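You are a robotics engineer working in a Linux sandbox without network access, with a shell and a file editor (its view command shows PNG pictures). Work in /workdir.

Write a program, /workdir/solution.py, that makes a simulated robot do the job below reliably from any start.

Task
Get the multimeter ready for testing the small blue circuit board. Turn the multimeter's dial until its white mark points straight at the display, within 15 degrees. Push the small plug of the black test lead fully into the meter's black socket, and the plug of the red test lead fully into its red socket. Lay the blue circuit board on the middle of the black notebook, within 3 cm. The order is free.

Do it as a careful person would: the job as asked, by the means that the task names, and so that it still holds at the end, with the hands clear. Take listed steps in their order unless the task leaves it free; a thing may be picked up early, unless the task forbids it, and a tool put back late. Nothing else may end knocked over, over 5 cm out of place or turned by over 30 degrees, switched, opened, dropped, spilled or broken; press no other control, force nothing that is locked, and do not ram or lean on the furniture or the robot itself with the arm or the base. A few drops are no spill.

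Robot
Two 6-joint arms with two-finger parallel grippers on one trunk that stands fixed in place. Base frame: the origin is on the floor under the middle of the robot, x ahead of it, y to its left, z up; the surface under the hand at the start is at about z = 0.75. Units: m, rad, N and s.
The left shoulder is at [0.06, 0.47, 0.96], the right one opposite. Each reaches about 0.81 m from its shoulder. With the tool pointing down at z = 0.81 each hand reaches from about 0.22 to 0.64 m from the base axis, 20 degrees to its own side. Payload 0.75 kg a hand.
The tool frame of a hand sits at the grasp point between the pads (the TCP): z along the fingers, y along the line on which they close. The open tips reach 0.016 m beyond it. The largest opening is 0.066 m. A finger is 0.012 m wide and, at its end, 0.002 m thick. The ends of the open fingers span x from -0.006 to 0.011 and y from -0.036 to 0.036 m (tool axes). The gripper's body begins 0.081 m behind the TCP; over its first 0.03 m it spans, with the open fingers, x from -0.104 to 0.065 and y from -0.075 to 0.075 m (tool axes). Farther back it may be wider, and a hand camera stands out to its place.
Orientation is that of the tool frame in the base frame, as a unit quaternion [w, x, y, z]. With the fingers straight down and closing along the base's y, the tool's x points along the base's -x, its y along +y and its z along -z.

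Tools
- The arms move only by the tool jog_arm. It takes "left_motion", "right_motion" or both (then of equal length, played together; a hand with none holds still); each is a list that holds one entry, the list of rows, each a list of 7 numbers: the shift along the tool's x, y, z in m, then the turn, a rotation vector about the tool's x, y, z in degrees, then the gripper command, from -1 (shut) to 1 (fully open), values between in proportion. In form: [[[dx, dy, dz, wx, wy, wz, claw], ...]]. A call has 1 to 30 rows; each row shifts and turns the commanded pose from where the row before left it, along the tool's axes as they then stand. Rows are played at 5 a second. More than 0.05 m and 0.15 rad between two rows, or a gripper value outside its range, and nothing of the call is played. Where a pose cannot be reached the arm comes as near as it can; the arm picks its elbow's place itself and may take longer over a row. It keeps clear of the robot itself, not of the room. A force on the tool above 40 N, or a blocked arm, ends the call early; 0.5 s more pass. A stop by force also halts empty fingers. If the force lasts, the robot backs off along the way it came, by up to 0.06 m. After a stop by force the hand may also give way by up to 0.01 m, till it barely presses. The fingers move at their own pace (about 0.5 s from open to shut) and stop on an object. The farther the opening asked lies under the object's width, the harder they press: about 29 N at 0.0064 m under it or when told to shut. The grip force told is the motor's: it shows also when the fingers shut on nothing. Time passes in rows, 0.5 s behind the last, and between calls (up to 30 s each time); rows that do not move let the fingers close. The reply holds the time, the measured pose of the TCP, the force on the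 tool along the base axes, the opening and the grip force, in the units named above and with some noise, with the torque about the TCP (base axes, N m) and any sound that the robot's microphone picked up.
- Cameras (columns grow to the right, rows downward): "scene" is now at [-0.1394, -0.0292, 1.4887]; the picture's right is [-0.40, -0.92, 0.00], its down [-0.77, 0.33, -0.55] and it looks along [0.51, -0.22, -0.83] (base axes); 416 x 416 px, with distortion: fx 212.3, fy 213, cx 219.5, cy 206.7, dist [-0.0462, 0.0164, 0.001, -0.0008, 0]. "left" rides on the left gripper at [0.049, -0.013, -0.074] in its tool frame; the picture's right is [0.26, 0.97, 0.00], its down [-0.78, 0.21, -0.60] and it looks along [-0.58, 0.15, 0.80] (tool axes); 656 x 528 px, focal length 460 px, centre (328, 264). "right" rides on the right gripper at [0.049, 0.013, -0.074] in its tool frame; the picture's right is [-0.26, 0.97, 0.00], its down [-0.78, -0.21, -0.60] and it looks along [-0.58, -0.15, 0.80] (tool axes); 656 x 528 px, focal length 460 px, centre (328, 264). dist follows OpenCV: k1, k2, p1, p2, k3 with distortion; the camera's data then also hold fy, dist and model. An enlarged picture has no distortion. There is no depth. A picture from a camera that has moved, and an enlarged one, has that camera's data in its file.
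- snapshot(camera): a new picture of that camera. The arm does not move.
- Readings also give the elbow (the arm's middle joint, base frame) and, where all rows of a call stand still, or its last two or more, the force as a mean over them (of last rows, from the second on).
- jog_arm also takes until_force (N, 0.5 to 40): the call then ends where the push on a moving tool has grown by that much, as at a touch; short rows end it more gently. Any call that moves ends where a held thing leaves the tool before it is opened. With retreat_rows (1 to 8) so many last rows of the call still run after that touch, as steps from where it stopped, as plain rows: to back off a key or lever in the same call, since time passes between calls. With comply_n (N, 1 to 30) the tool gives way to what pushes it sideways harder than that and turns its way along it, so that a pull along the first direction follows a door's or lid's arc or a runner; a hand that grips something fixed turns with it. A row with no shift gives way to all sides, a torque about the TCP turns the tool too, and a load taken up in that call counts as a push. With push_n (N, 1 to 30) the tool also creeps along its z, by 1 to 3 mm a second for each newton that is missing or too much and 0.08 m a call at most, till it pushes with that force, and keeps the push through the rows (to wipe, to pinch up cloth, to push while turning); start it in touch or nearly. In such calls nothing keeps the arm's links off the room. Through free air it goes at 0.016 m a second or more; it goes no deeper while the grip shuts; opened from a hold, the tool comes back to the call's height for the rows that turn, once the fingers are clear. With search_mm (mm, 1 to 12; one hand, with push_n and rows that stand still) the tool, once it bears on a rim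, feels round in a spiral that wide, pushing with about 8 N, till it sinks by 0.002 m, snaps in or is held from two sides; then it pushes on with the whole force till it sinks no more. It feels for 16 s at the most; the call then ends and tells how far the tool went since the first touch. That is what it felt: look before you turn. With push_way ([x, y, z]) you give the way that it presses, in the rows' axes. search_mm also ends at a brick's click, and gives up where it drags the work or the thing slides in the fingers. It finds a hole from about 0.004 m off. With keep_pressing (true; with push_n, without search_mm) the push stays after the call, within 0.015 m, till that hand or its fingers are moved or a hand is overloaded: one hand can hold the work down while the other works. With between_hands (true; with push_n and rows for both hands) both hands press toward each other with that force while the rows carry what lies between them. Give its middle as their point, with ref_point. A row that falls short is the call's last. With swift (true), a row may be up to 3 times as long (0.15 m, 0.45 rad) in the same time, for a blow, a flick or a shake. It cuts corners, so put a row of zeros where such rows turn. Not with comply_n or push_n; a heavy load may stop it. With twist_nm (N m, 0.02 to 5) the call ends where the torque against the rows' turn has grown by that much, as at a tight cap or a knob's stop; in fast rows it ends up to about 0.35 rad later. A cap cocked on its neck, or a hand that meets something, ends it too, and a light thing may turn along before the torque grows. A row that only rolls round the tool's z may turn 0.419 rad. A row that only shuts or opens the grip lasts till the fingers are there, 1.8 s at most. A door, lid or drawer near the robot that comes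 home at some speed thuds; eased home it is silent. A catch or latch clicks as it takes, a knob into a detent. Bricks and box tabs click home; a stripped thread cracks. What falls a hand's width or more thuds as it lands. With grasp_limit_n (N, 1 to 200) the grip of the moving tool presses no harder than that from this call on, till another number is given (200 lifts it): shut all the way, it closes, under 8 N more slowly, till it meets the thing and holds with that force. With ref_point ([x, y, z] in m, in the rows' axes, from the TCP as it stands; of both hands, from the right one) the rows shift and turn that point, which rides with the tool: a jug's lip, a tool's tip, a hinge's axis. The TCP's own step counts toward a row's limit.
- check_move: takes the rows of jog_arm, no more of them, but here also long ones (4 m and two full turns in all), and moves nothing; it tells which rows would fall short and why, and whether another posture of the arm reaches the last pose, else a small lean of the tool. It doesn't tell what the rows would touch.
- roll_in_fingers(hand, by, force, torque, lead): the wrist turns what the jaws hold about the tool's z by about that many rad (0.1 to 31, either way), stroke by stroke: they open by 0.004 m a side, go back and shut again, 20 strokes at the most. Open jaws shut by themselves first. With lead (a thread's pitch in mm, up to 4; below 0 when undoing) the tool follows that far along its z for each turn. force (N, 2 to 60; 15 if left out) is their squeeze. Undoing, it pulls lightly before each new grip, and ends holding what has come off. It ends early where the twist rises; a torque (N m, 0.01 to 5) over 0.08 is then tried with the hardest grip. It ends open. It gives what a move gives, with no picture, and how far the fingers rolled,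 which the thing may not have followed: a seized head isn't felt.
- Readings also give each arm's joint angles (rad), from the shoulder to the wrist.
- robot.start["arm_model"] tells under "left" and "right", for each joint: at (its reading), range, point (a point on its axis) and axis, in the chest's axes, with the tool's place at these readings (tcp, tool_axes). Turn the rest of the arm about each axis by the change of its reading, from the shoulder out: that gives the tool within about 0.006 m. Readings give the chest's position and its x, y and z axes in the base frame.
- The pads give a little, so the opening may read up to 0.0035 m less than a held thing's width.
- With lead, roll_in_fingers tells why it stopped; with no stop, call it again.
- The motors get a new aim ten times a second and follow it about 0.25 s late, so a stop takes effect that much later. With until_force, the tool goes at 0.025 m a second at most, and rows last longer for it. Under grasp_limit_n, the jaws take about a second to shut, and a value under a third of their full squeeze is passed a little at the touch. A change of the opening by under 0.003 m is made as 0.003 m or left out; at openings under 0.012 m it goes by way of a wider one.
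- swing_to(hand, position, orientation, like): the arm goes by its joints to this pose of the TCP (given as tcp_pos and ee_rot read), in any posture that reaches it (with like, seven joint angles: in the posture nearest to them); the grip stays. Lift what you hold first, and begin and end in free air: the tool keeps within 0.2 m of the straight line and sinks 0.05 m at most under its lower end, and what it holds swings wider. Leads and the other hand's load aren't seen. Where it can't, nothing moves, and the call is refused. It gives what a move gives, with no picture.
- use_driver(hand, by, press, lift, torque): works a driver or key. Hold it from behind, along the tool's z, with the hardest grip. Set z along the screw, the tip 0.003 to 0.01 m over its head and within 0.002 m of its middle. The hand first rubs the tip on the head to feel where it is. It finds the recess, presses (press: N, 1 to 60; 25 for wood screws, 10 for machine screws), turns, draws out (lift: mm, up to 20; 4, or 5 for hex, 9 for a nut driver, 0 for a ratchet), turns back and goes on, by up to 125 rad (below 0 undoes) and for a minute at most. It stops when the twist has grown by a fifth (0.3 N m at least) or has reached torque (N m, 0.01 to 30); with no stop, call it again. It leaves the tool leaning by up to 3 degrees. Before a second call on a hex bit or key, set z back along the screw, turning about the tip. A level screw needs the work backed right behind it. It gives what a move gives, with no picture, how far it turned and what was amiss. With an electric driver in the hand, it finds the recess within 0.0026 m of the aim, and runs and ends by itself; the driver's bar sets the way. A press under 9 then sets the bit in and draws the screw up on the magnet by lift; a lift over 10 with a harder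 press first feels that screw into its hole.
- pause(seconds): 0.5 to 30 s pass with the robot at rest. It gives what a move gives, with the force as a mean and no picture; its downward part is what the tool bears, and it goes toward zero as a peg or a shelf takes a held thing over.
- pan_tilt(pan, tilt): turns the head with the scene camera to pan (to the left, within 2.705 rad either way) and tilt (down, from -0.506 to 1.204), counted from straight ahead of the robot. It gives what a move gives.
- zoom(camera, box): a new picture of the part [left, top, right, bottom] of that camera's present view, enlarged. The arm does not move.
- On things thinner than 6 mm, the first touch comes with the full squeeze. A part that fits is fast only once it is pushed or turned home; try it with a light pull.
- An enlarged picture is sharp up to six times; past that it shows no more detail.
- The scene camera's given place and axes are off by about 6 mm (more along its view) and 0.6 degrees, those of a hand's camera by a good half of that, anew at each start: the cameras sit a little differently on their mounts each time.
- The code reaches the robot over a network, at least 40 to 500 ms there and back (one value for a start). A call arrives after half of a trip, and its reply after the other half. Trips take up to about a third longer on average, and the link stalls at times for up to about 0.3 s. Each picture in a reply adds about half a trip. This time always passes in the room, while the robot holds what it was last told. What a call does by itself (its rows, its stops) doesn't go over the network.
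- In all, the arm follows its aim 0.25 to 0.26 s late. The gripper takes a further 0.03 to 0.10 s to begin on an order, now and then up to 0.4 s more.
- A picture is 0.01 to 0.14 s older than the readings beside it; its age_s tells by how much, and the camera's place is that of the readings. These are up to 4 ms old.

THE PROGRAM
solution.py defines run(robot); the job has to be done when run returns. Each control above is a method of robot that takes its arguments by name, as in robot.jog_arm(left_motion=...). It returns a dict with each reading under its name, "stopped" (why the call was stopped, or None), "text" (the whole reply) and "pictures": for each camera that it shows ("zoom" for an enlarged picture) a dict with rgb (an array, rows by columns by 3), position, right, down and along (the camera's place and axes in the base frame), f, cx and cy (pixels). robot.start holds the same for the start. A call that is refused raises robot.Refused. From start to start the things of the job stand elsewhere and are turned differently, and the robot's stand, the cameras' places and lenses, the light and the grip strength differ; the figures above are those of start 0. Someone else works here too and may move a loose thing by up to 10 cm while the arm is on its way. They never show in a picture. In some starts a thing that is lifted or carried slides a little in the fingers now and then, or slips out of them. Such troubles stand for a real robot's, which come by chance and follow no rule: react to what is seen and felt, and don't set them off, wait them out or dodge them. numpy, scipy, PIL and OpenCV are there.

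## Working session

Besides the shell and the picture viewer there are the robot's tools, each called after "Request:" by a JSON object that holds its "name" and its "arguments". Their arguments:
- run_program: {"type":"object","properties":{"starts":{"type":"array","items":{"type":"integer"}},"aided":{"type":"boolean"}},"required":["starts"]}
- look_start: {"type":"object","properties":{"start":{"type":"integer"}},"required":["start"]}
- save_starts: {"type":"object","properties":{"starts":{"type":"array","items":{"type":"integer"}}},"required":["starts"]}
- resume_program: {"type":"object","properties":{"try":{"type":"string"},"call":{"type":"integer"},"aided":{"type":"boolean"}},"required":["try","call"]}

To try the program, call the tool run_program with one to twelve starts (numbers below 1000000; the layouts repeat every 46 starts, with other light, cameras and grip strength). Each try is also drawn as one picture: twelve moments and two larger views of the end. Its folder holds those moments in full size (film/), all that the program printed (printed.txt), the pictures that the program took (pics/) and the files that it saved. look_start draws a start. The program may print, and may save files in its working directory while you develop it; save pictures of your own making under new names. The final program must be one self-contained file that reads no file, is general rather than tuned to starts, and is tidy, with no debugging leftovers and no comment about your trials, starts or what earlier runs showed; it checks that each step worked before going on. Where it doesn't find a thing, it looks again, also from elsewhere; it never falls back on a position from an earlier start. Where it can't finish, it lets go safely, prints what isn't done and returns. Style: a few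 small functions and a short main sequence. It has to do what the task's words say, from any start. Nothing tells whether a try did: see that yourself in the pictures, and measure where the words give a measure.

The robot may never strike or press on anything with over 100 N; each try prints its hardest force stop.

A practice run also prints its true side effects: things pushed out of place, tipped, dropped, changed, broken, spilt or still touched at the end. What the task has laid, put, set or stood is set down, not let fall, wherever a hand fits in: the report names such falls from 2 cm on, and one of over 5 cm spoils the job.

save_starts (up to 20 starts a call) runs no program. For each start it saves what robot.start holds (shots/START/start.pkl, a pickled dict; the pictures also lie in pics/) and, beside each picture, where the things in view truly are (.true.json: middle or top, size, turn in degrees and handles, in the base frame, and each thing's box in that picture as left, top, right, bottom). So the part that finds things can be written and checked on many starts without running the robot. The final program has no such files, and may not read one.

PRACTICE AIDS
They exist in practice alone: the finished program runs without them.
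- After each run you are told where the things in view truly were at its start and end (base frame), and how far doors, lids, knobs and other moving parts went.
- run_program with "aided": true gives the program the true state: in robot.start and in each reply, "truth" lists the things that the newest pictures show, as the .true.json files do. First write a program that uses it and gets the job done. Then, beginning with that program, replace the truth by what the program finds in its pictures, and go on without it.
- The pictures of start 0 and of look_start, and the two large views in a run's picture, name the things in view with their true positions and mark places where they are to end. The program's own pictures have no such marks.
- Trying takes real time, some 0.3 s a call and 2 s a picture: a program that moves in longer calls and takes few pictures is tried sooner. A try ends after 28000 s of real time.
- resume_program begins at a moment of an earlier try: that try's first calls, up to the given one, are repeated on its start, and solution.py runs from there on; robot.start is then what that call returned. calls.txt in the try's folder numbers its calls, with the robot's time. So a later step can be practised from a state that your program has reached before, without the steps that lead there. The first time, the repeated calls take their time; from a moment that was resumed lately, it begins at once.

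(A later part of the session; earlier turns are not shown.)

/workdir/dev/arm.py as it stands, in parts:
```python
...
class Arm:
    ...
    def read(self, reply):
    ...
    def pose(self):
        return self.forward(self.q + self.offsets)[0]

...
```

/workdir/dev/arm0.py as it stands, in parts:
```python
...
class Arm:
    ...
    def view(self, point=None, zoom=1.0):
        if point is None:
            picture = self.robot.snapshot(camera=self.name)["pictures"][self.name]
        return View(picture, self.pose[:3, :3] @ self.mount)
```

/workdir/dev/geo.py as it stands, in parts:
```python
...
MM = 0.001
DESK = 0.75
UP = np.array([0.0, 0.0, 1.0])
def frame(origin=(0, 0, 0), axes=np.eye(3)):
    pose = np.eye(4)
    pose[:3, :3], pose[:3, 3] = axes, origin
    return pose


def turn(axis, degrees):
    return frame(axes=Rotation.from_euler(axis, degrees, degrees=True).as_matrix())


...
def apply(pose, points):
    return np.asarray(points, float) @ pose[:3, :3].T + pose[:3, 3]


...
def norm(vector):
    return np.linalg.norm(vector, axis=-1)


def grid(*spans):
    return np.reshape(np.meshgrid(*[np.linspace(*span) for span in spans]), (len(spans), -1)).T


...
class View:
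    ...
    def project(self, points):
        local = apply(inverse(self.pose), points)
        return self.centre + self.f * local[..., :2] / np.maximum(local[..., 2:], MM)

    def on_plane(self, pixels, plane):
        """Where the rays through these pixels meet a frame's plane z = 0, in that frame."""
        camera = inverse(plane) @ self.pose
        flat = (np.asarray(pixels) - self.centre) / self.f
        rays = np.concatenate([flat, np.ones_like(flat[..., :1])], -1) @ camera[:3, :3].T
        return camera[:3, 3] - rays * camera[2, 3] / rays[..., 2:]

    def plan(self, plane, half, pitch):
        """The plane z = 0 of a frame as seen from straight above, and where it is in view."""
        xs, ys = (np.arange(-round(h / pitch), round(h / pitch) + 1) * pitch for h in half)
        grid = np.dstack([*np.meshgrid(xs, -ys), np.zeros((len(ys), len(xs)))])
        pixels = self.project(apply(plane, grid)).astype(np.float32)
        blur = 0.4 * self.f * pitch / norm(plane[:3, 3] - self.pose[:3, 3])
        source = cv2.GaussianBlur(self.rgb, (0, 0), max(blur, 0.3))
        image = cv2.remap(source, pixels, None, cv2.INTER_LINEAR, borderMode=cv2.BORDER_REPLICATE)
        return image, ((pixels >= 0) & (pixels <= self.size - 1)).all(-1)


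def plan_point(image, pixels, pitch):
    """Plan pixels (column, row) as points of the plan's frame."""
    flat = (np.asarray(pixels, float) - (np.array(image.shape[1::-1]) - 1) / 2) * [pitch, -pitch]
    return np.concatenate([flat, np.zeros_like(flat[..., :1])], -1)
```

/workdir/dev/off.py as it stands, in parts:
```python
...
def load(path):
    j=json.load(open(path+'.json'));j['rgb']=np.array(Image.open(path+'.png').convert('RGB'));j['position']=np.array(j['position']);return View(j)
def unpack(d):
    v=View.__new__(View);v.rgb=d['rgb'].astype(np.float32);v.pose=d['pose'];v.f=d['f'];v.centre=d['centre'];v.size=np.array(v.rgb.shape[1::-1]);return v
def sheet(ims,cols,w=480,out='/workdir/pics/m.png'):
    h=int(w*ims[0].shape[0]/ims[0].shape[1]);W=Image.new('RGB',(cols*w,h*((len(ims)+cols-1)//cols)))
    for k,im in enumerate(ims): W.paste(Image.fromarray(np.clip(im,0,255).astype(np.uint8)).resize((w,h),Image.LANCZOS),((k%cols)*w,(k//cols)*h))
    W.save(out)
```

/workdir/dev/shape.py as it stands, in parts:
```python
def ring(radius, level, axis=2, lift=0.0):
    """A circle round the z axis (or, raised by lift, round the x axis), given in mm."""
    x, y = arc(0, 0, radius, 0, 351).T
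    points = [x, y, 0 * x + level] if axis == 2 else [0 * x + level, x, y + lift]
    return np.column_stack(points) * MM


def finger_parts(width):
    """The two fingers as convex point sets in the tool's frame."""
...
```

View /workdir/pics/m.png

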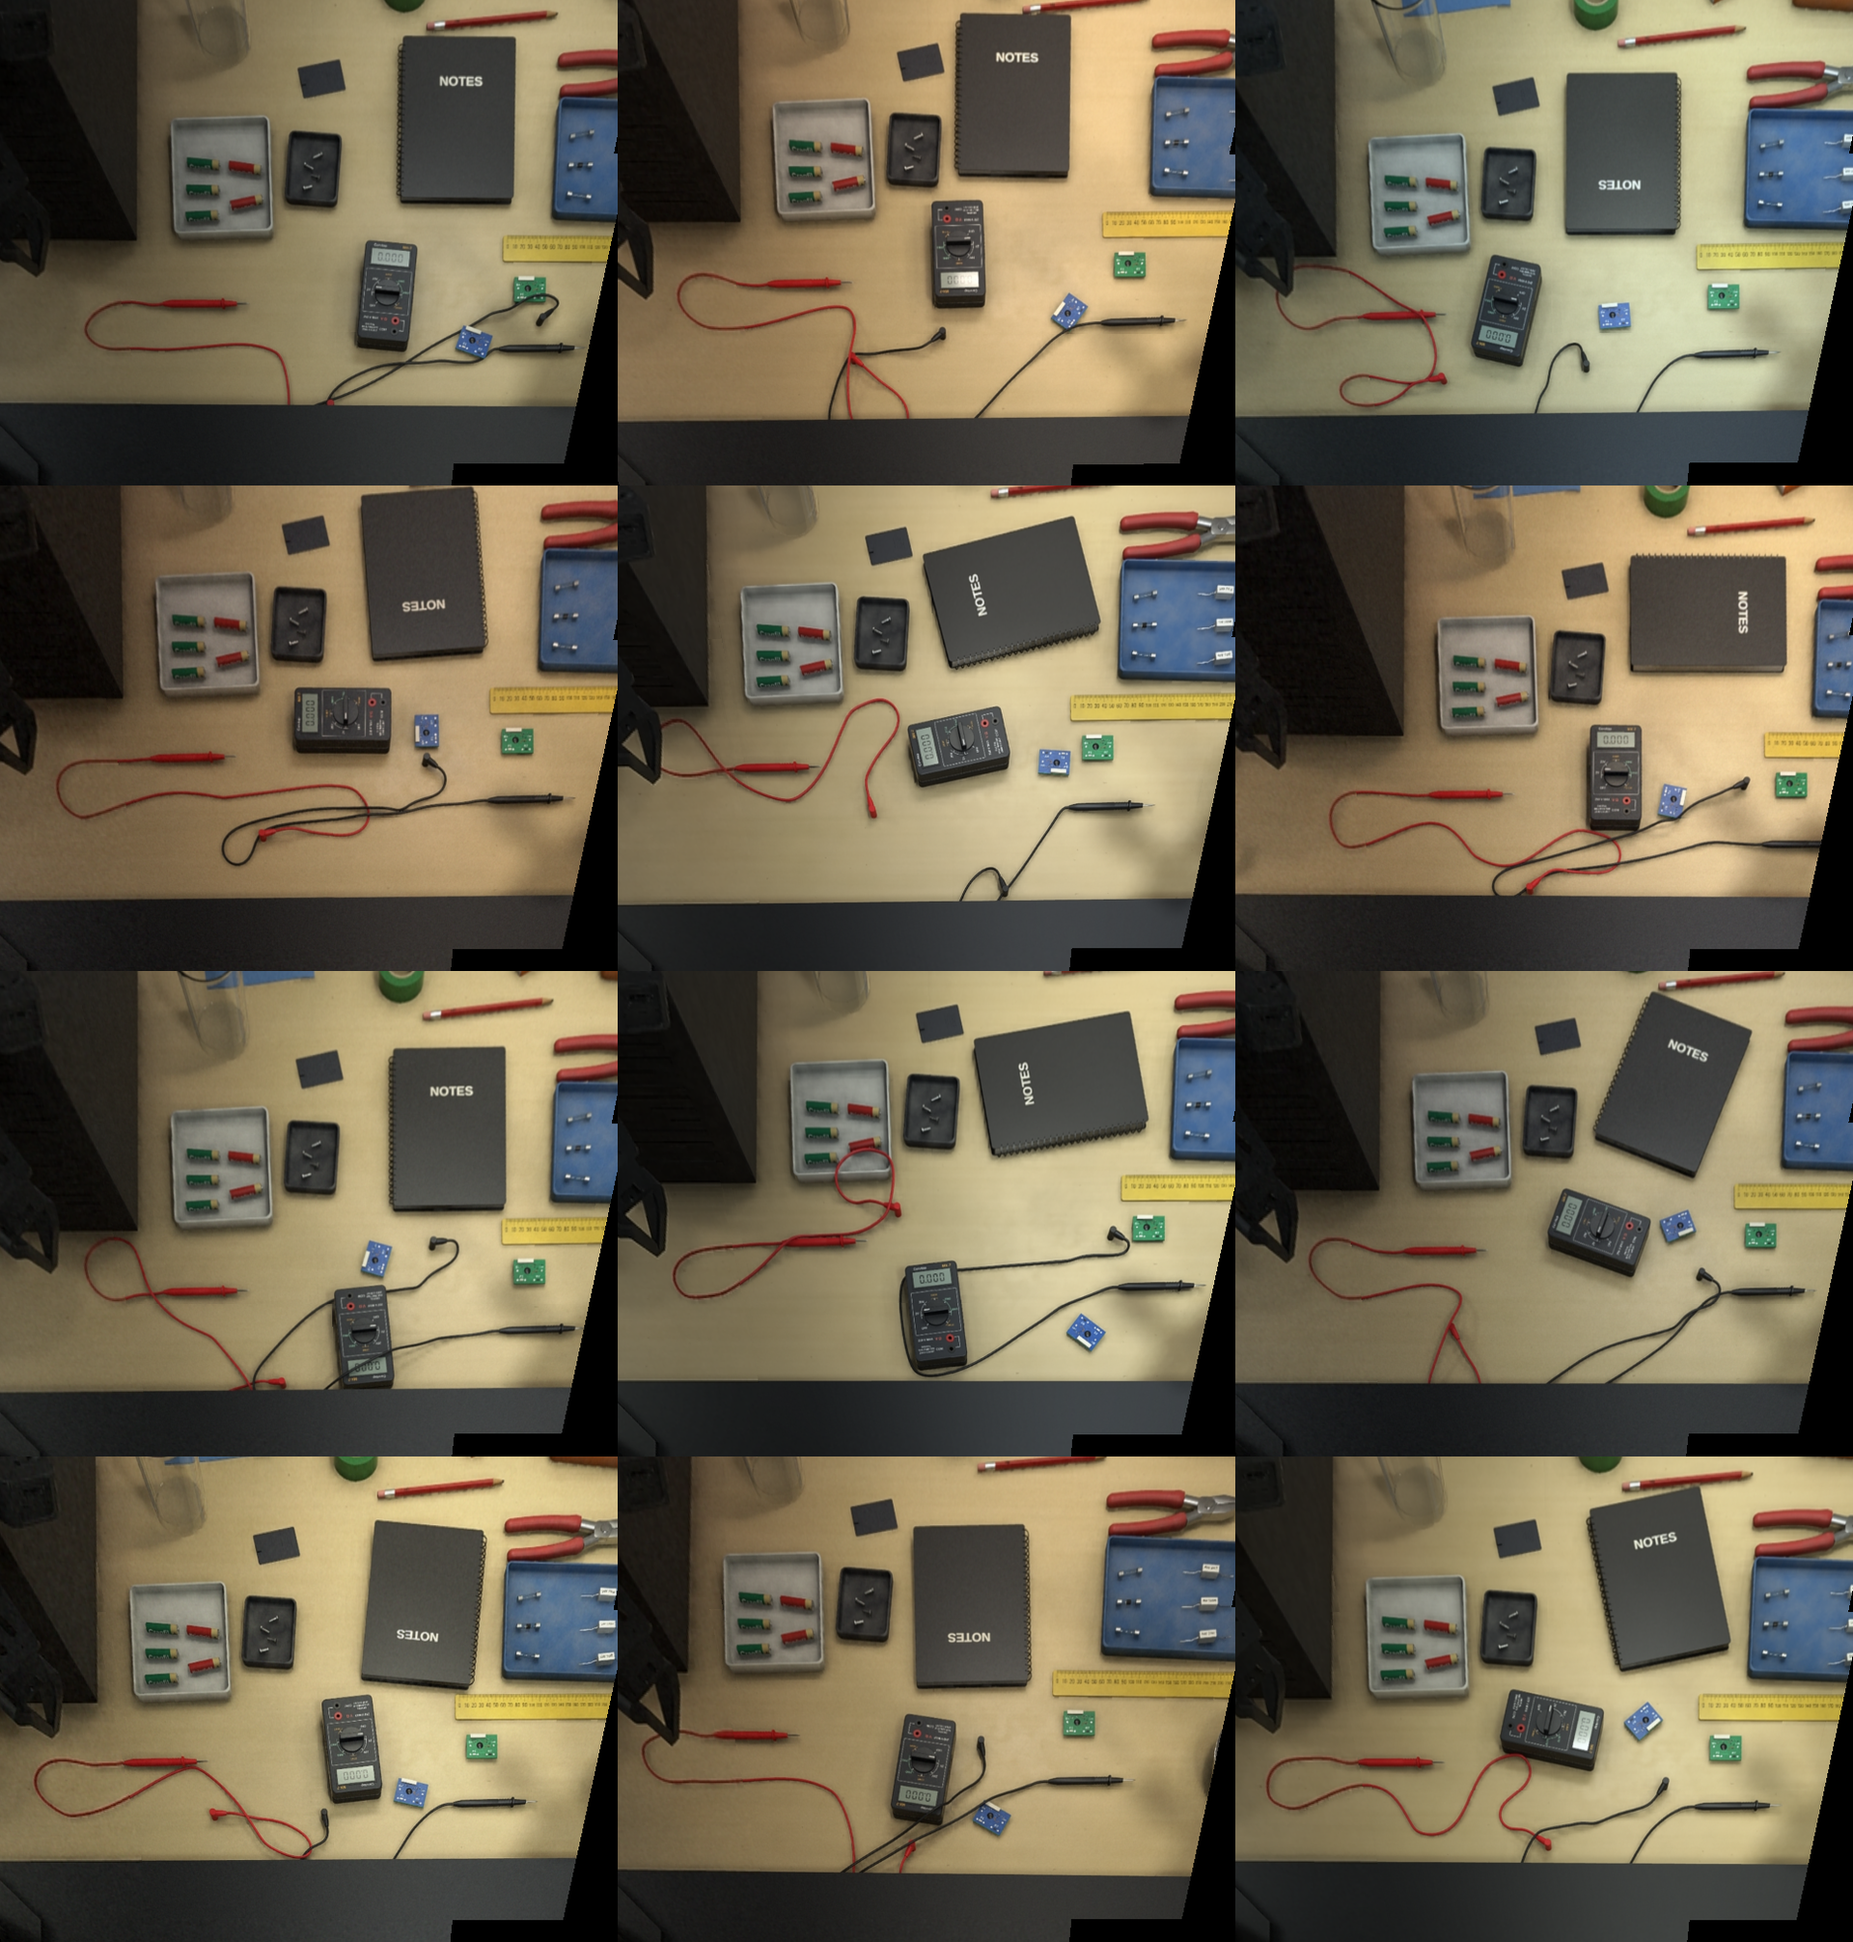

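```bash
cd /workdir && cp dev/plug.py dev/plug0.py && cat > dev/plug.py <<'EOF'


def block(length, width, height):
    return grid((-length / 2, length / 2, 2), (-width / 2, width / 2, 2), (0, height, 2)) * MM


PLUG = [np.vstack([ring(4.5, 0), ring(4.5, 14.55), ring(4.1, 14.95)]),
        np.vstack([ring(3.87, 2, 0, 10.5), ring(3.53, 12.1, 0, 10.5), ring(2.33, 18.1, 0, 10.5)])]
BOARD = [block(42, 32, 2)]
NOTEBOOK = [block(155, 210, 13)]
STANCES = [np.eye(4), frame([0, 0, 4.5 * MM]) @ turn("x", 90), frame([0, 0, 4.5 * MM]) @ turn("x", -90)]


def shade_of(rgb, colour):
    """1 where a picture has the colour, 0 where it has not."""
    red, green, blue = np.moveaxis(cv2.GaussianBlur(rgb, (0, 0), 0.6) + 12, -1, 0)
    redness = np.clip(((red - green) / (red + green) - 0.13) / 0.2, 0, 1)
    if colour == "red":
        return redness
    if colour == "blue":
        return np.clip(((blue - red) / (blue + red) - 0.02) / 0.15, 0, 1) * np.clip((blue - green) / 12, 0, 1)
    desk = np.percentile(red, 85)
    return np.clip((0.62 - red / desk) / 0.3, 0, 1) * (1 - redness)


def spot_body(view, colour, guess, parts, turns, reach, pitch, hiders=()):
    """Score and pose of the best likeness of a body's silhouette within reach of a guess."""
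    plane = frame(guess[:3, 3])
    shadows = [[view.on_plane(view.project(apply(guess @ turned, part)), plane)[:, :2] for part in parts]
               for turned in turns]
    side = int(max(abs(shadow).max() for shadow in sum(shadows, [])) / pitch) + 6
    image, seen = view.plan(plane, (reach + side * pitch,) * 2, pitch, hiders)
    shade = np.where(seen, shade_of(image, colour), 0.4).astype(np.float32)
    found = []
    for turned, shadow in zip(turns, shadows):
        mask = np.zeros((2 * side + 1,) * 2, np.uint8)
        for points in shadow:
            cv2.fillConvexPoly(mask, cv2.convexHull(np.int32((points * [1, -1] / pitch + side) * 16)), 1, shift=4)
        rim = cv2.dilate(mask, cv2.getStructuringElement(cv2.MORPH_ELLIPSE, (11, 11))) - mask
        scores = cv2.matchTemplate(shade, np.float32(mask / mask.sum() - rim / rim.sum()), cv2.TM_CCORR)
        _, score, _, pixel = cv2.minMaxLoc(scores)
        found.append((score, frame(plan_point(scores, pixel, pitch)) @ guess @ turned))
    return max(found, key=lambda entry: entry[0])


def yawed(step, last=360, stances=STANCES[:1]):
    return [turn("z", yaw) @ stance for yaw in range(0, last, step) for stance in stances]


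def plug_likenesses(view, colour, hiders=()):
    """What looks like a plug in a wide view of the desk, as scores and poses."""
    plane = frame([0.34, 0, DESK + 8 * MM])
    image, seen = view.plan(plane, (0.2, 0.4), MM, hiders)
    shade = shade_of(image, colour) * seen
    blobs = cv2.GaussianBlur(shade, (0, 0), 3.5) - cv2.GaussianBlur(shade, (0, 0), 14)
    rows, columns = np.nonzero((blobs == cv2.dilate(blobs, np.ones((15, 15)))) & (blobs > 0.25))
    places = apply(plane, plan_point(image, np.column_stack([columns, rows]), MM)) - 8 * MM * UP
    return [spot_body(view, colour, frame(place), PLUG, yawed(20), 12 * MM, 0.7 * MM, hiders) for place in places]
EOF
python3 - <<'EOF'
s=open('/workdir/dev/geo.py').read()
s=s.replace('def plan(self, plane, half, pitch):','def plan(self, plane, half, pitch, hiders=()):')
s=s.replace('''        return image, ((pixels >= 0) & (pixels <= self.size - 1)).all(-1)
''','''        free = np.ones(self.size[::-1], np.uint8)
        for part in hiders:
            cv2.fillConvexPoly(free, cv2.convexHull(np.int32(self.project(part))), 0)
        return image, cv2.remap(free, pixels, None, cv2.INTER_NEAREST) > 0
''')
open('/workdir/dev/geo.py','w').write(s)
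EOF
cat > a18.py <<'EOF'
exec(''.join(open(f'dev/{n}.py').read() for n in ('geo','dbg','meter','shape','arm','plug','off')))
for run in sorted(glob.glob('runs/016_*')+glob.glob('runs/019_*')):
    V=pickle.load(open(run+'/views.pkl','rb'))
    T={}
    for d in V:
        for t in d.get('truth',[]):
            T.setdefault(t['name'],{})[tuple(np.round(t.get('centre',[0,0,0]),2))]=t
    plugs=list(T['test lead plug'].values())
    print(run,[(p['centre'][:2],p['yaw']) for p in plugs])
    for tag in ('zoom','over'):
      for colour in ('red','black'):
        C=[];t0=time.time()
        for d in [d for d in V if d['tag']==tag][:4 if tag=='over' else 2]:
            hid=[apply(d['tool'],p) for p in finger_parts(0.066)] if tag=='over' else ()
            C+=plug_likenesses(unpack(d),colour,hid)
        C.sort(key=lambda e:-e[0])
        def lab(P): 
            k=[norm(P[:2,3]-p['centre'][:2])<0.025 for p in plugs]
            return '*' if any(k) else str(np.round(P[:2,3],2))
        print('  ',tag,colour,len(C),[f'{s:.2f}{lab(P)}' for s,P in C[:5]],round(time.time()-t0,1))
EOF
python3 a18.py
```

```text
runs/016_start1 [([0.38, -0.029], -94.0), ([0.3, 0.027], 80.0)]
   zoom red 25 ['0.79*', '0.79*', '0.55[0.41 0.21]', '0.55[0.4  0.27]', '0.53[0.53 0.18]'] 4.8
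   zoom black 82 ['0.78*', '0.58[0.44 0.12]', '0.56[ 0.35 -0.24]', '0.56[0.51 0.26]', '0.51[0.4 0. ]'] 9.1
   over red 51 ['0.78*', '0.63[0.4 0.2]', '0.56*', '0.55[0.53 0.17]', '0.54[0.53 0.17]'] 6.7
   over black 116 ['0.60[ 0.34 -0.22]', '0.58[ 0.34 -0.16]', '0.57[0.51 0.24]', '0.57[ 0.34 -0.19]', '0.54[0.55 0.24]'] 14.9
runs/016_start6 [([0.278, 0.249], -154.0), ([0.222, -0.068], 130.0)]
   zoom red 15 ['0.82*', '0.61[0.35 0.27]', '0.53[0.47 0.25]', '0.53[0.52 0.25]', '0.52[0.52 0.25]'] 2.4
   zoom black 76 ['0.56[0.52 0.32]', '0.55[0.49 0.32]', '0.53[ 0.29 -0.17]', '0.52[0.32 0.2 ]', '0.52[0.46 0.31]'] 9.2
   over red 33 ['0.84*', '0.82*', '0.67[0.35 0.33]', '0.62[0.35 0.27]', '0.59[0.35 0.27]'] 5.7
   over black 117 ['0.67[0.36 0.16]', '0.60[0.3  0.19]', '0.60[0.3  0.19]', '0.60[0.53 0.31]', '0.59[0.35 0.18]'] 14.9
runs/019_start0 [([0.207, 0.025], -1.0), ([0.332, -0.259], 128.0)]
   zoom red 21 ['0.61[0.36 0.16]', '0.55[0.36 0.23]', '0.53[0.5  0.14]', '0.53[0.54 0.14]', '0.52[0.5  0.14]'] 2.7
   zoom black 82 ['0.72*', '0.56[0.48 0.21]', '0.55[ 0.3  -0.29]', '0.53[0.51 0.21]', '0.52[0.48 0.2 ]'] 9.1
   over red 38 ['0.68[0.34 0.17]', '0.64*', '0.62[0.34 0.23]', '0.60[0.34 0.16]', '0.59[0.34 0.22]'] 5.1
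   over black 118 ['0.74*', '0.65[ 0.3  -0.28]', '0.60[ 0.3  -0.25]', '0.59[ 0.38 -0.02]', '0.58[0.45 0.2 ]'] 15.4
runs/019_start10 [([0.323, 0.019], -52.0), ([0.291, 0.132], 49.0)]
   zoom red 19 ['0.62[0.39 0.18]', '0.60*', '0.55[0.39 0.25]', '0.52[0.52 0.16]', '0.50[0.52 0.16]'] 2.7
   zoom black 85 ['0.71*', '0.56[ 0.34 -0.27]', '0.56[0.5  0.23]', '0.53[0.54 0.23]', '0.52[ 0.34 -0.2 ]'] 9.1
   over red 51 ['0.70[0.38 0.16]', '0.67*', '0.61[0.38 0.22]', '0.61[0.37 0.16]', '0.55[0.38 0.18]'] 5.4
   over black 110 ['0.66[ 0.36 -0.27]', '0.61[ 0.36 -0.25]', '0.58[0.52 0.2 ]', '0.57[ 0.35 -0.26]', '0.55[0.49 0.19]'] 14.8
runs/019_start11 [([0.282, -0.001], -164.0), ([0.261, 0.197], -79.0)]
   zoom red 13 ['0.74*', '0.59[0.34 0.21]', '0.55[0.34 0.27]', '0.55[0.48 0.19]', '0.55[0.48 0.19]'] 1.7
   zoom black 85 ['0.73*', '0.72*', '0.57[ 0.29 -0.23]', '0.57[0.46 0.26]', '0.55[0.49 0.26]'] 11.1
   over red 31 ['0.74*', '0.64[0.34 0.27]', '0.62[0.34 0.21]', '0.59[0.34 0.21]', '0.58[0.34 0.24]'] 6.5
   over black 113 ['0.63[ 0.28 -0.22]', '0.58[0.45 0.25]', '0.57[0.45 0.25]', '0.57[ 0.28 -0.2 ]', '0.56[ 0.28 -0.23]'] 15.4
runs/019_start12 [([0.391, -0.122], 53.0), ([0.297, 0.095], 104.0)]
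   zoom red 31 ['0.79*', '0.62[0.41 0.18]', '0.54[0.4  0.25]', '0.51[0.54 0.16]', '0.51[0.54 0.16]'] 4.2
   zoom black 84 ['0.71*', '0.58[0.47 0.06]', '0.58[ 0.35 -0.27]', '0.56[0.51 0.23]', '0.52[ 0.35 -0.21]'] 10.7
   over red 51 ['0.79*', '0.63[0.4  0.24]', '0.62[0.4  0.18]', '0.56[0.4  0.18]', '0.54[0.53 0.16]'] 6.8
   over black 107 ['0.74*', '0.68*', '0.63[ 0.34 -0.27]', '0.60[ 0.34 -0.24]', '0.56[0.55 0.23]'] 14.9
runs/019_start13 [([0.34, 0.117], -165.0), ([0.231, -0.06], -158.0)]
   zoom red 19 ['0.81*', '0.61[0.39 0.23]', '0.55[0.39 0.29]', '0.52[0.52 0.2 ]', '0.52[0.52 0.2 ]'] 3.1
   zoom black 77 ['0.68*', '0.57[ 0.34 -0.22]', '0.56[0.5  0.27]', '0.55[0.54 0.27]', '0.51[ 0.34 -0.16]'] 9.2
   over red 52 ['0.80*', '0.80*', '0.62[0.39 0.22]', '0.59[0.39 0.26]', '0.56[0.39 0.22]'] 5.8
   over black 110 ['0.64[ 0.35 -0.23]', '0.60[ 0.35 -0.2 ]', '0.56[0.5  0.26]', '0.56[ 0.35 -0.17]', '0.56[0.54 0.26]'] 13.5
runs/019_start2 [([0.228, 0.06], 132.0), ([0.367, -0.221], -66.0)]
   zoom red 33 ['0.74*', '0.62[0.35 0.12]', '0.55[0.35 0.19]', '0.53[0.53 0.1 ]', '0.53[0.53 0.1 ]'] 3.8
   zoom black 98 ['0.70*', '0.55[0.46 0.17]', '0.54[0.53 0.17]', '0.53[0.5  0.17]', '0.50[0.46 0.16]'] 11.7
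   over red 42 ['0.77*', '0.66[0.35 0.12]', '0.66[0.35 0.18]', '0.57[0.35 0.12]', '0.56[0.35 0.14]'] 4.8
   over black 109 ['0.77*', '0.73*', '0.61[ 0.29 -0.32]', '0.61[ 0.3  -0.29]', '0.61[ 0.29 -0.33]'] 13.7
runs/019_start3 [([0.408, -0.117], 94.0), ([0.222, 0.096], -93.0)]
   zoom red 20 ['0.74*', '0.61[0.34 0.16]', '0.56[0.34 0.23]', '0.54[0.52 0.14]', '0.53[0.47 0.15]'] 2.2
   zoom black 83 ['0.73*', '0.58[ 0.29 -0.29]', '0.56[0.45 0.21]', '0.55[0.49 0.21]', '0.54[0.52 0.21]'] 9.1
   over red 32 ['0.75*', '0.66[0.35 0.17]', '0.65[0.35 0.23]', '0.60[0.35 0.17]', '0.58[0.35 0.19]'] 4.6
   over black 104 ['0.75*', '0.72*', '0.63[ 0.29 -0.28]', '0.59[ 0.29 -0.24]', '0.58[ 0.29 -0.22]'] 14.1
runs/019_start4 [([0.408, -0.195], 59.0), ([0.445, 0.1], -105.0)]
   zoom red 14 ['0.75*', '0.54[0.41 0.16]', '0.52[0.54 0.12]', '0.52[0.4  0.22]', '0.49[0.53 0.15]'] 1.9
   zoom black 76 ['0.77*', '0.59[ 0.35 -0.29]', '0.55[0.51 0.21]', '0.54[0.55 0.02]', '0.53[0.36 0.01]'] 9.5
   over red 48 ['0.77*', '0.75*', '0.60[0.39 0.17]', '0.56[0.39 0.23]', '0.54[0.4  0.17]'] 5.3
   over black 120 ['0.79*', '0.78*', '0.65[ 0.34 -0.28]', '0.61[ 0.34 -0.24]', '0.59[0.54 0.22]'] 14.2
runs/019_start5 [([0.361, -0.161], 60.0), ([0.284, 0.18], 28.0)]
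   zoom red 16 ['0.63*', '0.60[0.39 0.16]', '0.55[0.39 0.22]', '0.53[0.52 0.13]', '0.44[0.39 0.2 ]'] 1.7
   zoom black 73 ['0.75*', '0.57[ 0.34 -0.28]', '0.56[0.5 0.2]', '0.55[0.54 0.2 ]', '0.51[ 0.34 -0.22]'] 8.8
   over red 48 ['0.66[0.39 0.17]', '0.65*', '0.63[0.39 0.23]', '0.57[0.39 0.17]', '0.55[0.39 0.19]'] 6.6
   over black 122 ['0.81*', '0.71*', '0.63[ 0.33 -0.27]', '0.60[ 0.33 -0.24]', '0.58[0.54 0.21]'] 14.7
runs/019_start7 [([0.27, 0.026], 11.0), ([0.277, 0.172], 91.0)]
   zoom red 17 ['0.76*', '0.58[0.36 0.22]', '0.56[0.36 0.28]', '0.54[0.49 0.19]', '0.53[0.49 0.19]'] 2.0
   zoom black 83 ['0.69*', '0.59[ 0.3  -0.22]', '0.57[0.47 0.26]', '0.55[0.5  0.26]', '0.55[0.54 0.26]'] 8.8
   over red 30 ['0.78*', '0.64[0.35 0.28]', '0.59[0.35 0.22]', '0.56[0.35 0.21]', '0.55[0.48 0.19]'] 3.4
   over black 100 ['0.63[ 0.29 -0.23]', '0.59[0.46 0.26]', '0.57[ 0.29 -0.2 ]', '0.56[0.5  0.26]', '0.56[0.53 0.26]'] 11.7
runs/019_start8 [([0.384, -0.009], 13.0), ([0.246, 0.084], -26.0)]
   zoom red 16 ['0.72*', '0.62[0.4  0.25]', '0.52[0.53 0.23]', '0.52[0.53 0.22]', '0.47[0.39 0.3 ]'] 1.7
   zoom black 87 ['0.70*', '0.69*', '0.56[0.51 0.3 ]', '0.55[ 0.33 -0.2 ]', '0.55[0.54 0.3 ]'] 9.1
   over red 44 ['0.64*', '0.58[0.39 0.26]', '0.53[0.52 0.23]', '0.52[0.52 0.23]', '0.49[0.52 0.22]'] 4.7
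   over black 90 ['0.75*', '0.63[ 0.34 -0.18]', '0.60[0.54 0.3 ]', '0.59[ 0.34 -0.12]', '0.57[0.51 0.3 ]'] 10.8
runs/019_start9 [([0.241, 0.051], -122.0), ([0.315, -0.106], -32.0)]
   zoom red 20 ['0.85*', '0.61[0.36 0.22]', '0.55[0.36 0.28]', '0.53[0.49 0.19]', '0.53[0.49 0.19]'] 2.8
   zoom black 93 ['0.66*', '0.59[ 0.3  -0.23]', '0.55[0.47 0.26]', '0.55[0.51 0.26]', '0.54[0.54 0.26]'] 10.6
   over red 40 ['0.87*', '0.66[0.35 0.29]', '0.63[0.35 0.22]', '0.60[0.35 0.22]', '0.60[0.35 0.25]'] 5.3
   over black 120 ['0.67*', '0.62[ 0.29 -0.22]', '0.58[0.46 0.27]', '0.58[ 0.29 -0.2 ]', '0.56[ 0.29 -0.23]'] 14.4
```

```bash
cd /workdir && cat > a19.py <<'EOF'
exec(''.join(open(f'dev/{n}.py').read() for n in ('geo','dbg','meter','shape','arm','plug','off')))
ims=[]
for run in ('runs/019_start0','runs/016_start6','runs/019_start3'):
    V=pickle.load(open(run+'/views.pkl','rb'))
    for d in [d for d in V if d['tag']=='over'][1::2]+[d for d in V if d['tag']=='zoom'][:1]:
        v=unpack(d);im=np.uint8(np.clip(v.rgb*1.5,0,255)).copy()
        for x,z,c in [(0.165,0.80,(255,0,0)),(0.165,0.86,(0,255,0)),(0.19,0.80,(0,0,255)),(0.15,0.75,(255,0,255))]:
            p=v.project(np.array([[x,y,z] for y in np.arange(-0.3,0.3,0.01)]))
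            for q in p: cv2.circle(im,np.int32(q),2,c,-1)
        ims.append(cv2.resize(im,(656,528)))
        print(v.pose[:3,3])
sheet(ims,3,600)
EOF
python3 a19.py
```

```text
[0.1494 0.1177 1.0269]
[ 0.1463 -0.12    1.0285]
[-0.1327  0.0001  1.4894]
[0.1539 0.1198 1.0292]
[ 0.1436 -0.1156  1.037 ]
[-0.1329  0.0002  1.4893]
[0.1524 0.1189 1.0238]
[ 0.1596 -0.1222  1.0203]
[-0.1327  0.0001  1.4894]
```

View /workdir/pics/m.png

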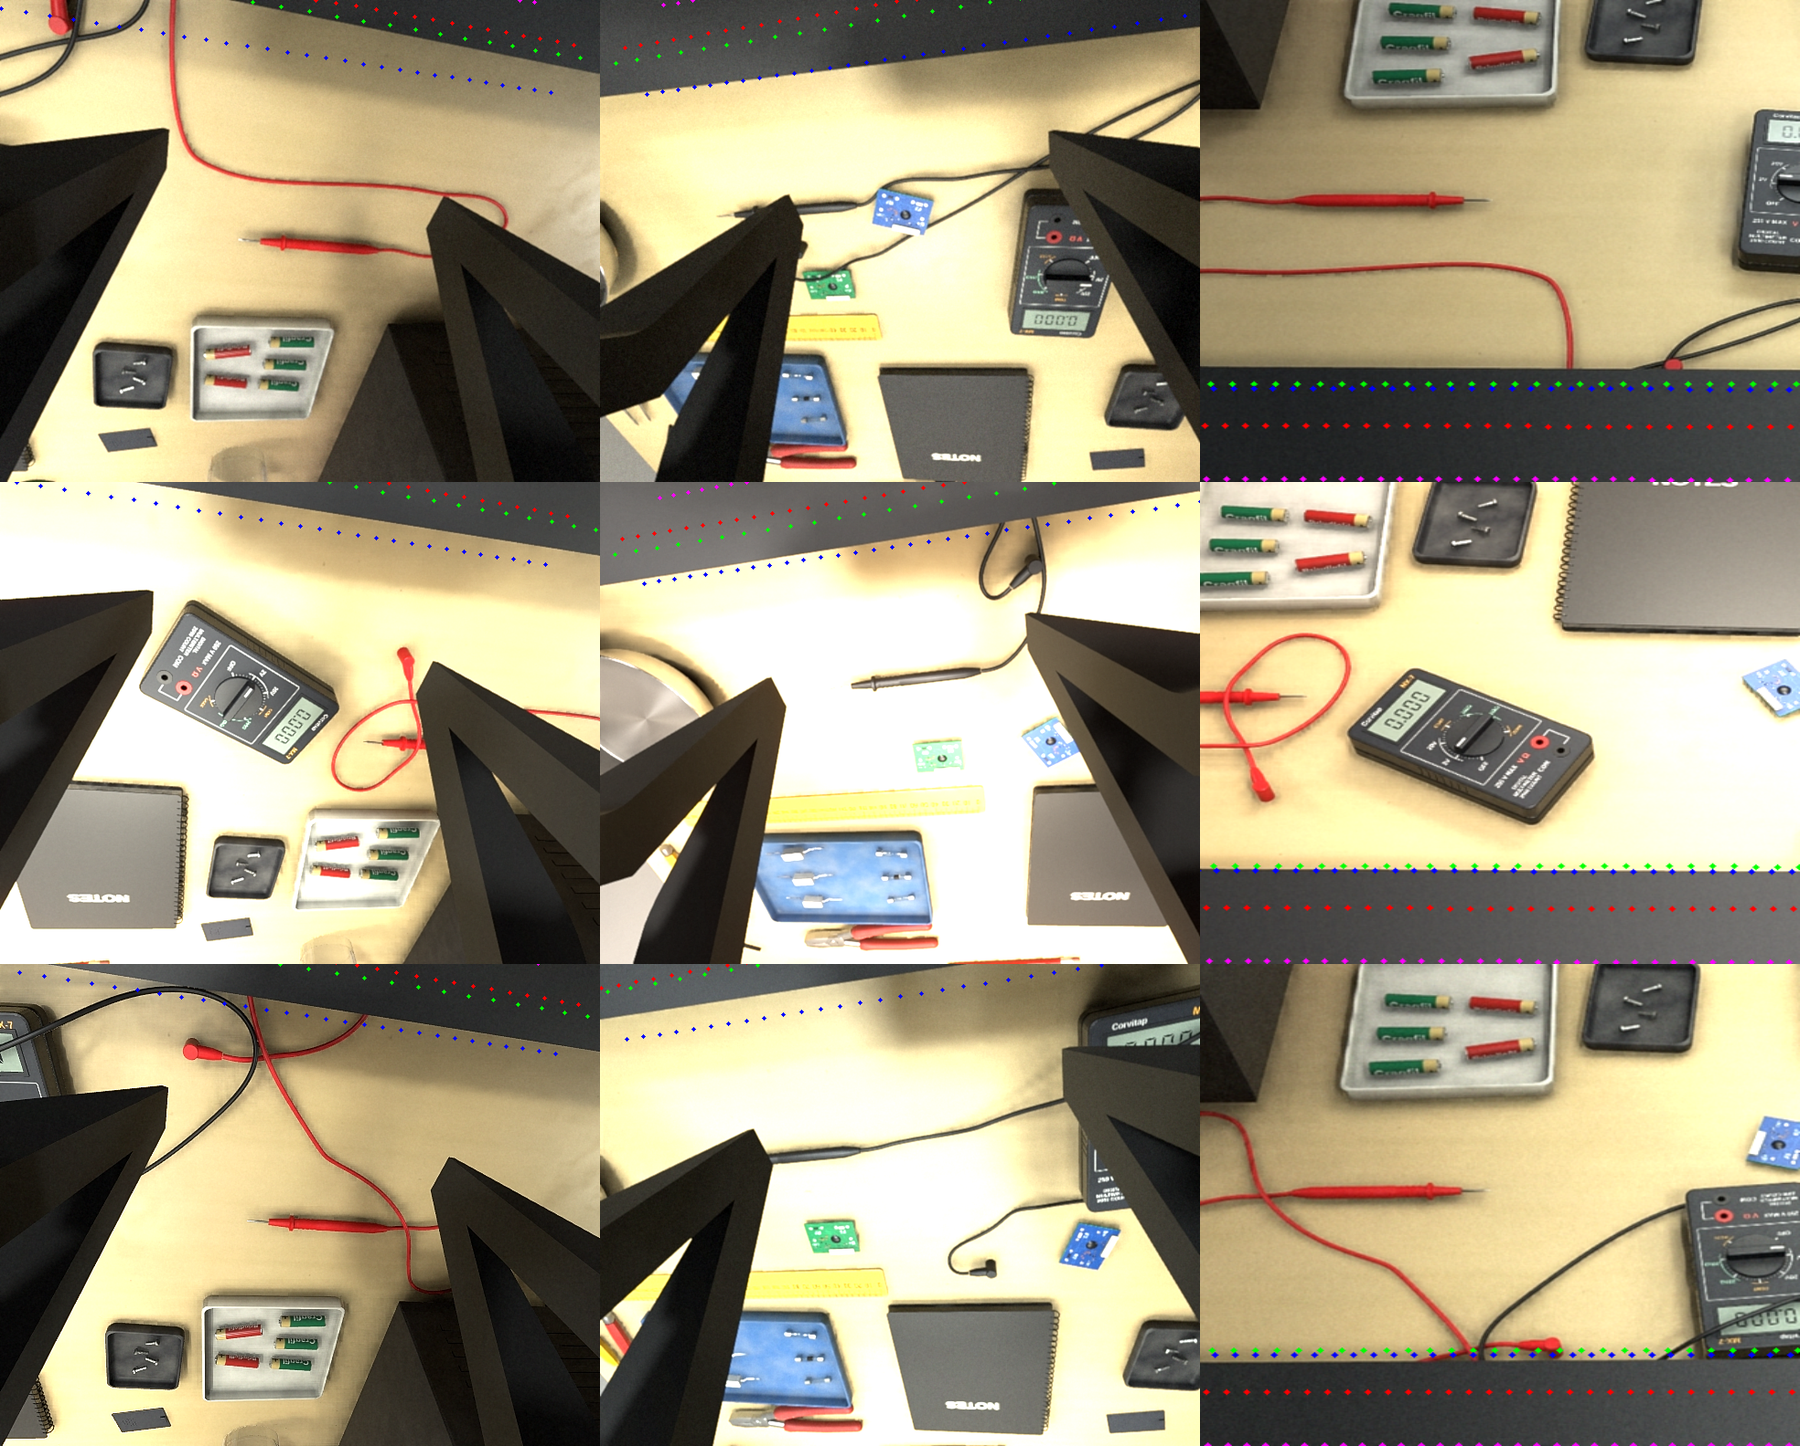

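```bash
cd /workdir && cat dev/e11.py; echo -----; cat dev/e10.py | head -40; tail -n 30 runs/015_start1/printed.txt | cut -c1-220; python3 - <<'EOF'
import pickle
s=pickle.load(open('shots/1/start.pkl','rb'));print(s.keys());print(s['text'][-600:])
EOF
tail -5 runs/019_start0/calls.txt | cut -c1-200
```

```text
def run(robot):
    arms=[Arm(robot,'left'),Arm(robot,'right')];a=arms[0]
    for b in arms: park(b)
    G=frame([0.42,0.02,0.85])@downward(-51,20)
    a.travel(G);a.glide(G);a.play([a.q+a.leads.mean(0)]*2);a.play([a.aim])
    q0=a.q.copy();C=a.forward(a.aim)[0]
    out=np.array([np.cos(np.radians(-51)),np.sin(np.radians(-51)),0]);side=np.cross(UP,out)
    def go(tag,C):
        a.play([a.joints_for(C,a.aim)])
        trace(tag,np.round([a.force@out,a.force@side,a.force[2]],1),np.round((a.q-q0)*1e3).astype(int),np.round((a.aim-q0)*1e3,1))
    for k in range(4): go('rest',C)
    for k in range(12): C=frame(out*0.25*MM)@C;go('out',C)
    for k in range(12): C=frame(-out*0.25*MM)@C;go('in',C)
    for k in range(12): C=frame(UP*0.3*MM)@C;go('up',C)
    for k in range(16): C=C@turn('z',0.1);go('roll',C)
-----
def run(robot):
    global trace
    arms=[Arm(robot,'left'),Arm(robot,'right')];a=arms[0]
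    for b in arms: park(b)
    G=frame([0.42,0.02,0.85])@downward(-90,20)
    a.travel(G);a.glide(G)
    trace=lambda *w:None
    e=np.eye(6)
    W={'j6':lambda A:A+[A[-1]+0.025*e[5],A[-1]],'j6x2':lambda A:A+[A[-1]+0.025*e[5],A[-1]]*2,
       'sh':lambda A:A+[A[-1]-np.sign(A[-1][1]-a.q[1]+0.008)*0.006*e[1],A[-1]]*2}
    for w in W:
      a.wiggle=W[w]
      for mode in ('creep','glide'):
        rng=np.random.default_rng(0);R=[]
        for k in range(8):
            g=frame(rng.uniform(-4,4,3)*MM)@G;E=[]
            for _ in range(3):
                if mode=='creep': a.creep(TIP,apply(g,TIP))
                else: a.glide(g)
                E.append(np.round((apply(a.pose,TIP)-apply(g,TIP))*1e3,1))
            R.append(E)
        R=np.array(R);print(w,mode,np.round(np.sqrt((R**2).mean(0)),2).tolist(),abs(R).max((0,2)),np.round(a.leads*1e3,1).tolist())
   shift [  4.3  18.9 -25.   -1.7   6.2  -0. ] [  2.7  16.  -14.9   0.6   1.6  -1.8] [  4.9  15.9 -15.1  -3.3   6.5   1.8]
j6 creep [[0.68, 1.05, 1.47], [0.67, 0.84, 1.45], [0.96, 0.7, 1.0]] [2.3 2.6 1.8] [[-2.2, -30.5, -0.6, -1.0, -6.0, -5.0], [1.7, 7.1, 2.3, 1.0, 2.0, 0.0]]
j6 glide [[0.49, 0.64, 0.62], [0.68, 0.48, 0.42], [0.54, 0.62, 0.59]] [1.5 1.  1.1] [[-1.9, -32.5, 1.4, -0.5, -6.4, -6.6], [2.3, 6.7, 5.9, -0.3, -4.2, -3.5]]
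j6x2 creep [[0.68, 0.59, 0.76], [0.53, 0.46, 0.66], [0.29, 0.44, 0.54]] [1.6 1.3 1. ] [[-1.3, -33.6, 2.4, -0.5, -6.4, -6.6], [1.7, 6.7, 7.6, -0.3, -4.2, -3.5]]
j6x2 glide [[0.76, 0.49, 0.74], [0.56, 0.43, 0.51], [0.69, 0.46, 1.14]] [1.8 0.9 2.4] [[-1.0, -32.3, 1.1, 0.2, -3.6, -3.7], [1.5, 6.9, 6.1, -0.2, -3.9, -4.4]]
sh creep [[0.91, 0.47, 0.95], [0.83, 0.76, 0.79], [0.92, 0.57, 0.69]] [1.7 1.6 1.4] [[-0.2, -34.2, 4.7, 0.2, -3.6, -3.7], [2.0, 8.3, 7.3, -0.2, -3.9, -4.4]]
sh glide [[1.32, 0.7, 1.26], [0.76, 0.71, 0.93], [0.93, 0.59, 1.25]] [3.2 1.7 2.8] [[-3.4, -30.1, -4.9, -0.6, -1.9, -3.7], [0.7, 13.4, 2.8, -0.2, -2.4, -1.0]]
dict_keys(['stopped', 'text', 'clock', 'left_tcp_pos', 'left_ee_rot', 'left_ft_force', 'left_ft_torque', 'left_width', 'left_gripper_force', 'left_joint angles', 'left_elbow', 'right_tcp_pos', 'right_ee_rot', 'right_ft_force', 'right_ft_torque', 'right_width', 'right_gripper_force', 'right_joint angles', 'right_elbow', 'chest position', 'chest axes', 'head pan, tilt', 'pictures', 'arm_model'])
, -0.01]
left_width: 0.066
left_gripper_force: 0.1
left_joint angles: [0.92, 0.374, 0.0, 1.103, 0.0, 1.677, 0.918]
left_elbow: [0.1602, 0.339, 1.2168]
right_tcp_pos: [0.3659, -0.2026, 1.0501]
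right_ee_rot: [-0.004, -0.001, 1.0, -0.004]
right_ft_force: [-0.8, -0.5, 0.5]
right_ft_torque: [0.04, -0.03, 0.01]
right_width: 0.066
right_gripper_force: 0.0
right_joint angles: [0.719, 0.168, 0.0, 1.391, -0.002, 1.597, 0.717]
right_elbow: [0.1422, -0.3979, 1.2461]
chest position: [-0.0001, 0.0, 0.9599]
chest axes: [[1.0, -0.0002, 0.0], [0.0002, 1.0, 0.0], [0.0, 0.0, 1.0]]
head pan, tilt: [-0.126, 1.051]
34 83.7 s jog_arm
35 83.9 s snapshot
36 86.8 s jog_arm
37 87.0 s snapshot
38 90.0 s jog_arm
```

```bash
cd /workdir && cat > a20.py <<'EOF'
exec(''.join(open(f'dev/{n}.py').read() for n in ('geo','dbg','meter','shape','arm','plug','off')))
ims=[]
for run in sorted(glob.glob('runs/019_*'))[:6]:
    for d in pickle.load(open(run+'/views.pkl','rb')):
        if d['tag']=='cal':
            im,_=unpack(d).plan(d['T']@frame([0,0,0.011]),(0.024,0.024),0.2*MM);im=np.uint8(np.clip(im*1.4,0,255)).copy()
            cv2.drawMarker(im,(120,120),(0,255,0),0,10,1);cv2.putText(im,str(d['n']),(3,15),0,0.5,(0,255,255));ims.append(im)
sheet(ims,8,200)
EOF
python3 a20.py
```

```text
(no output)
```

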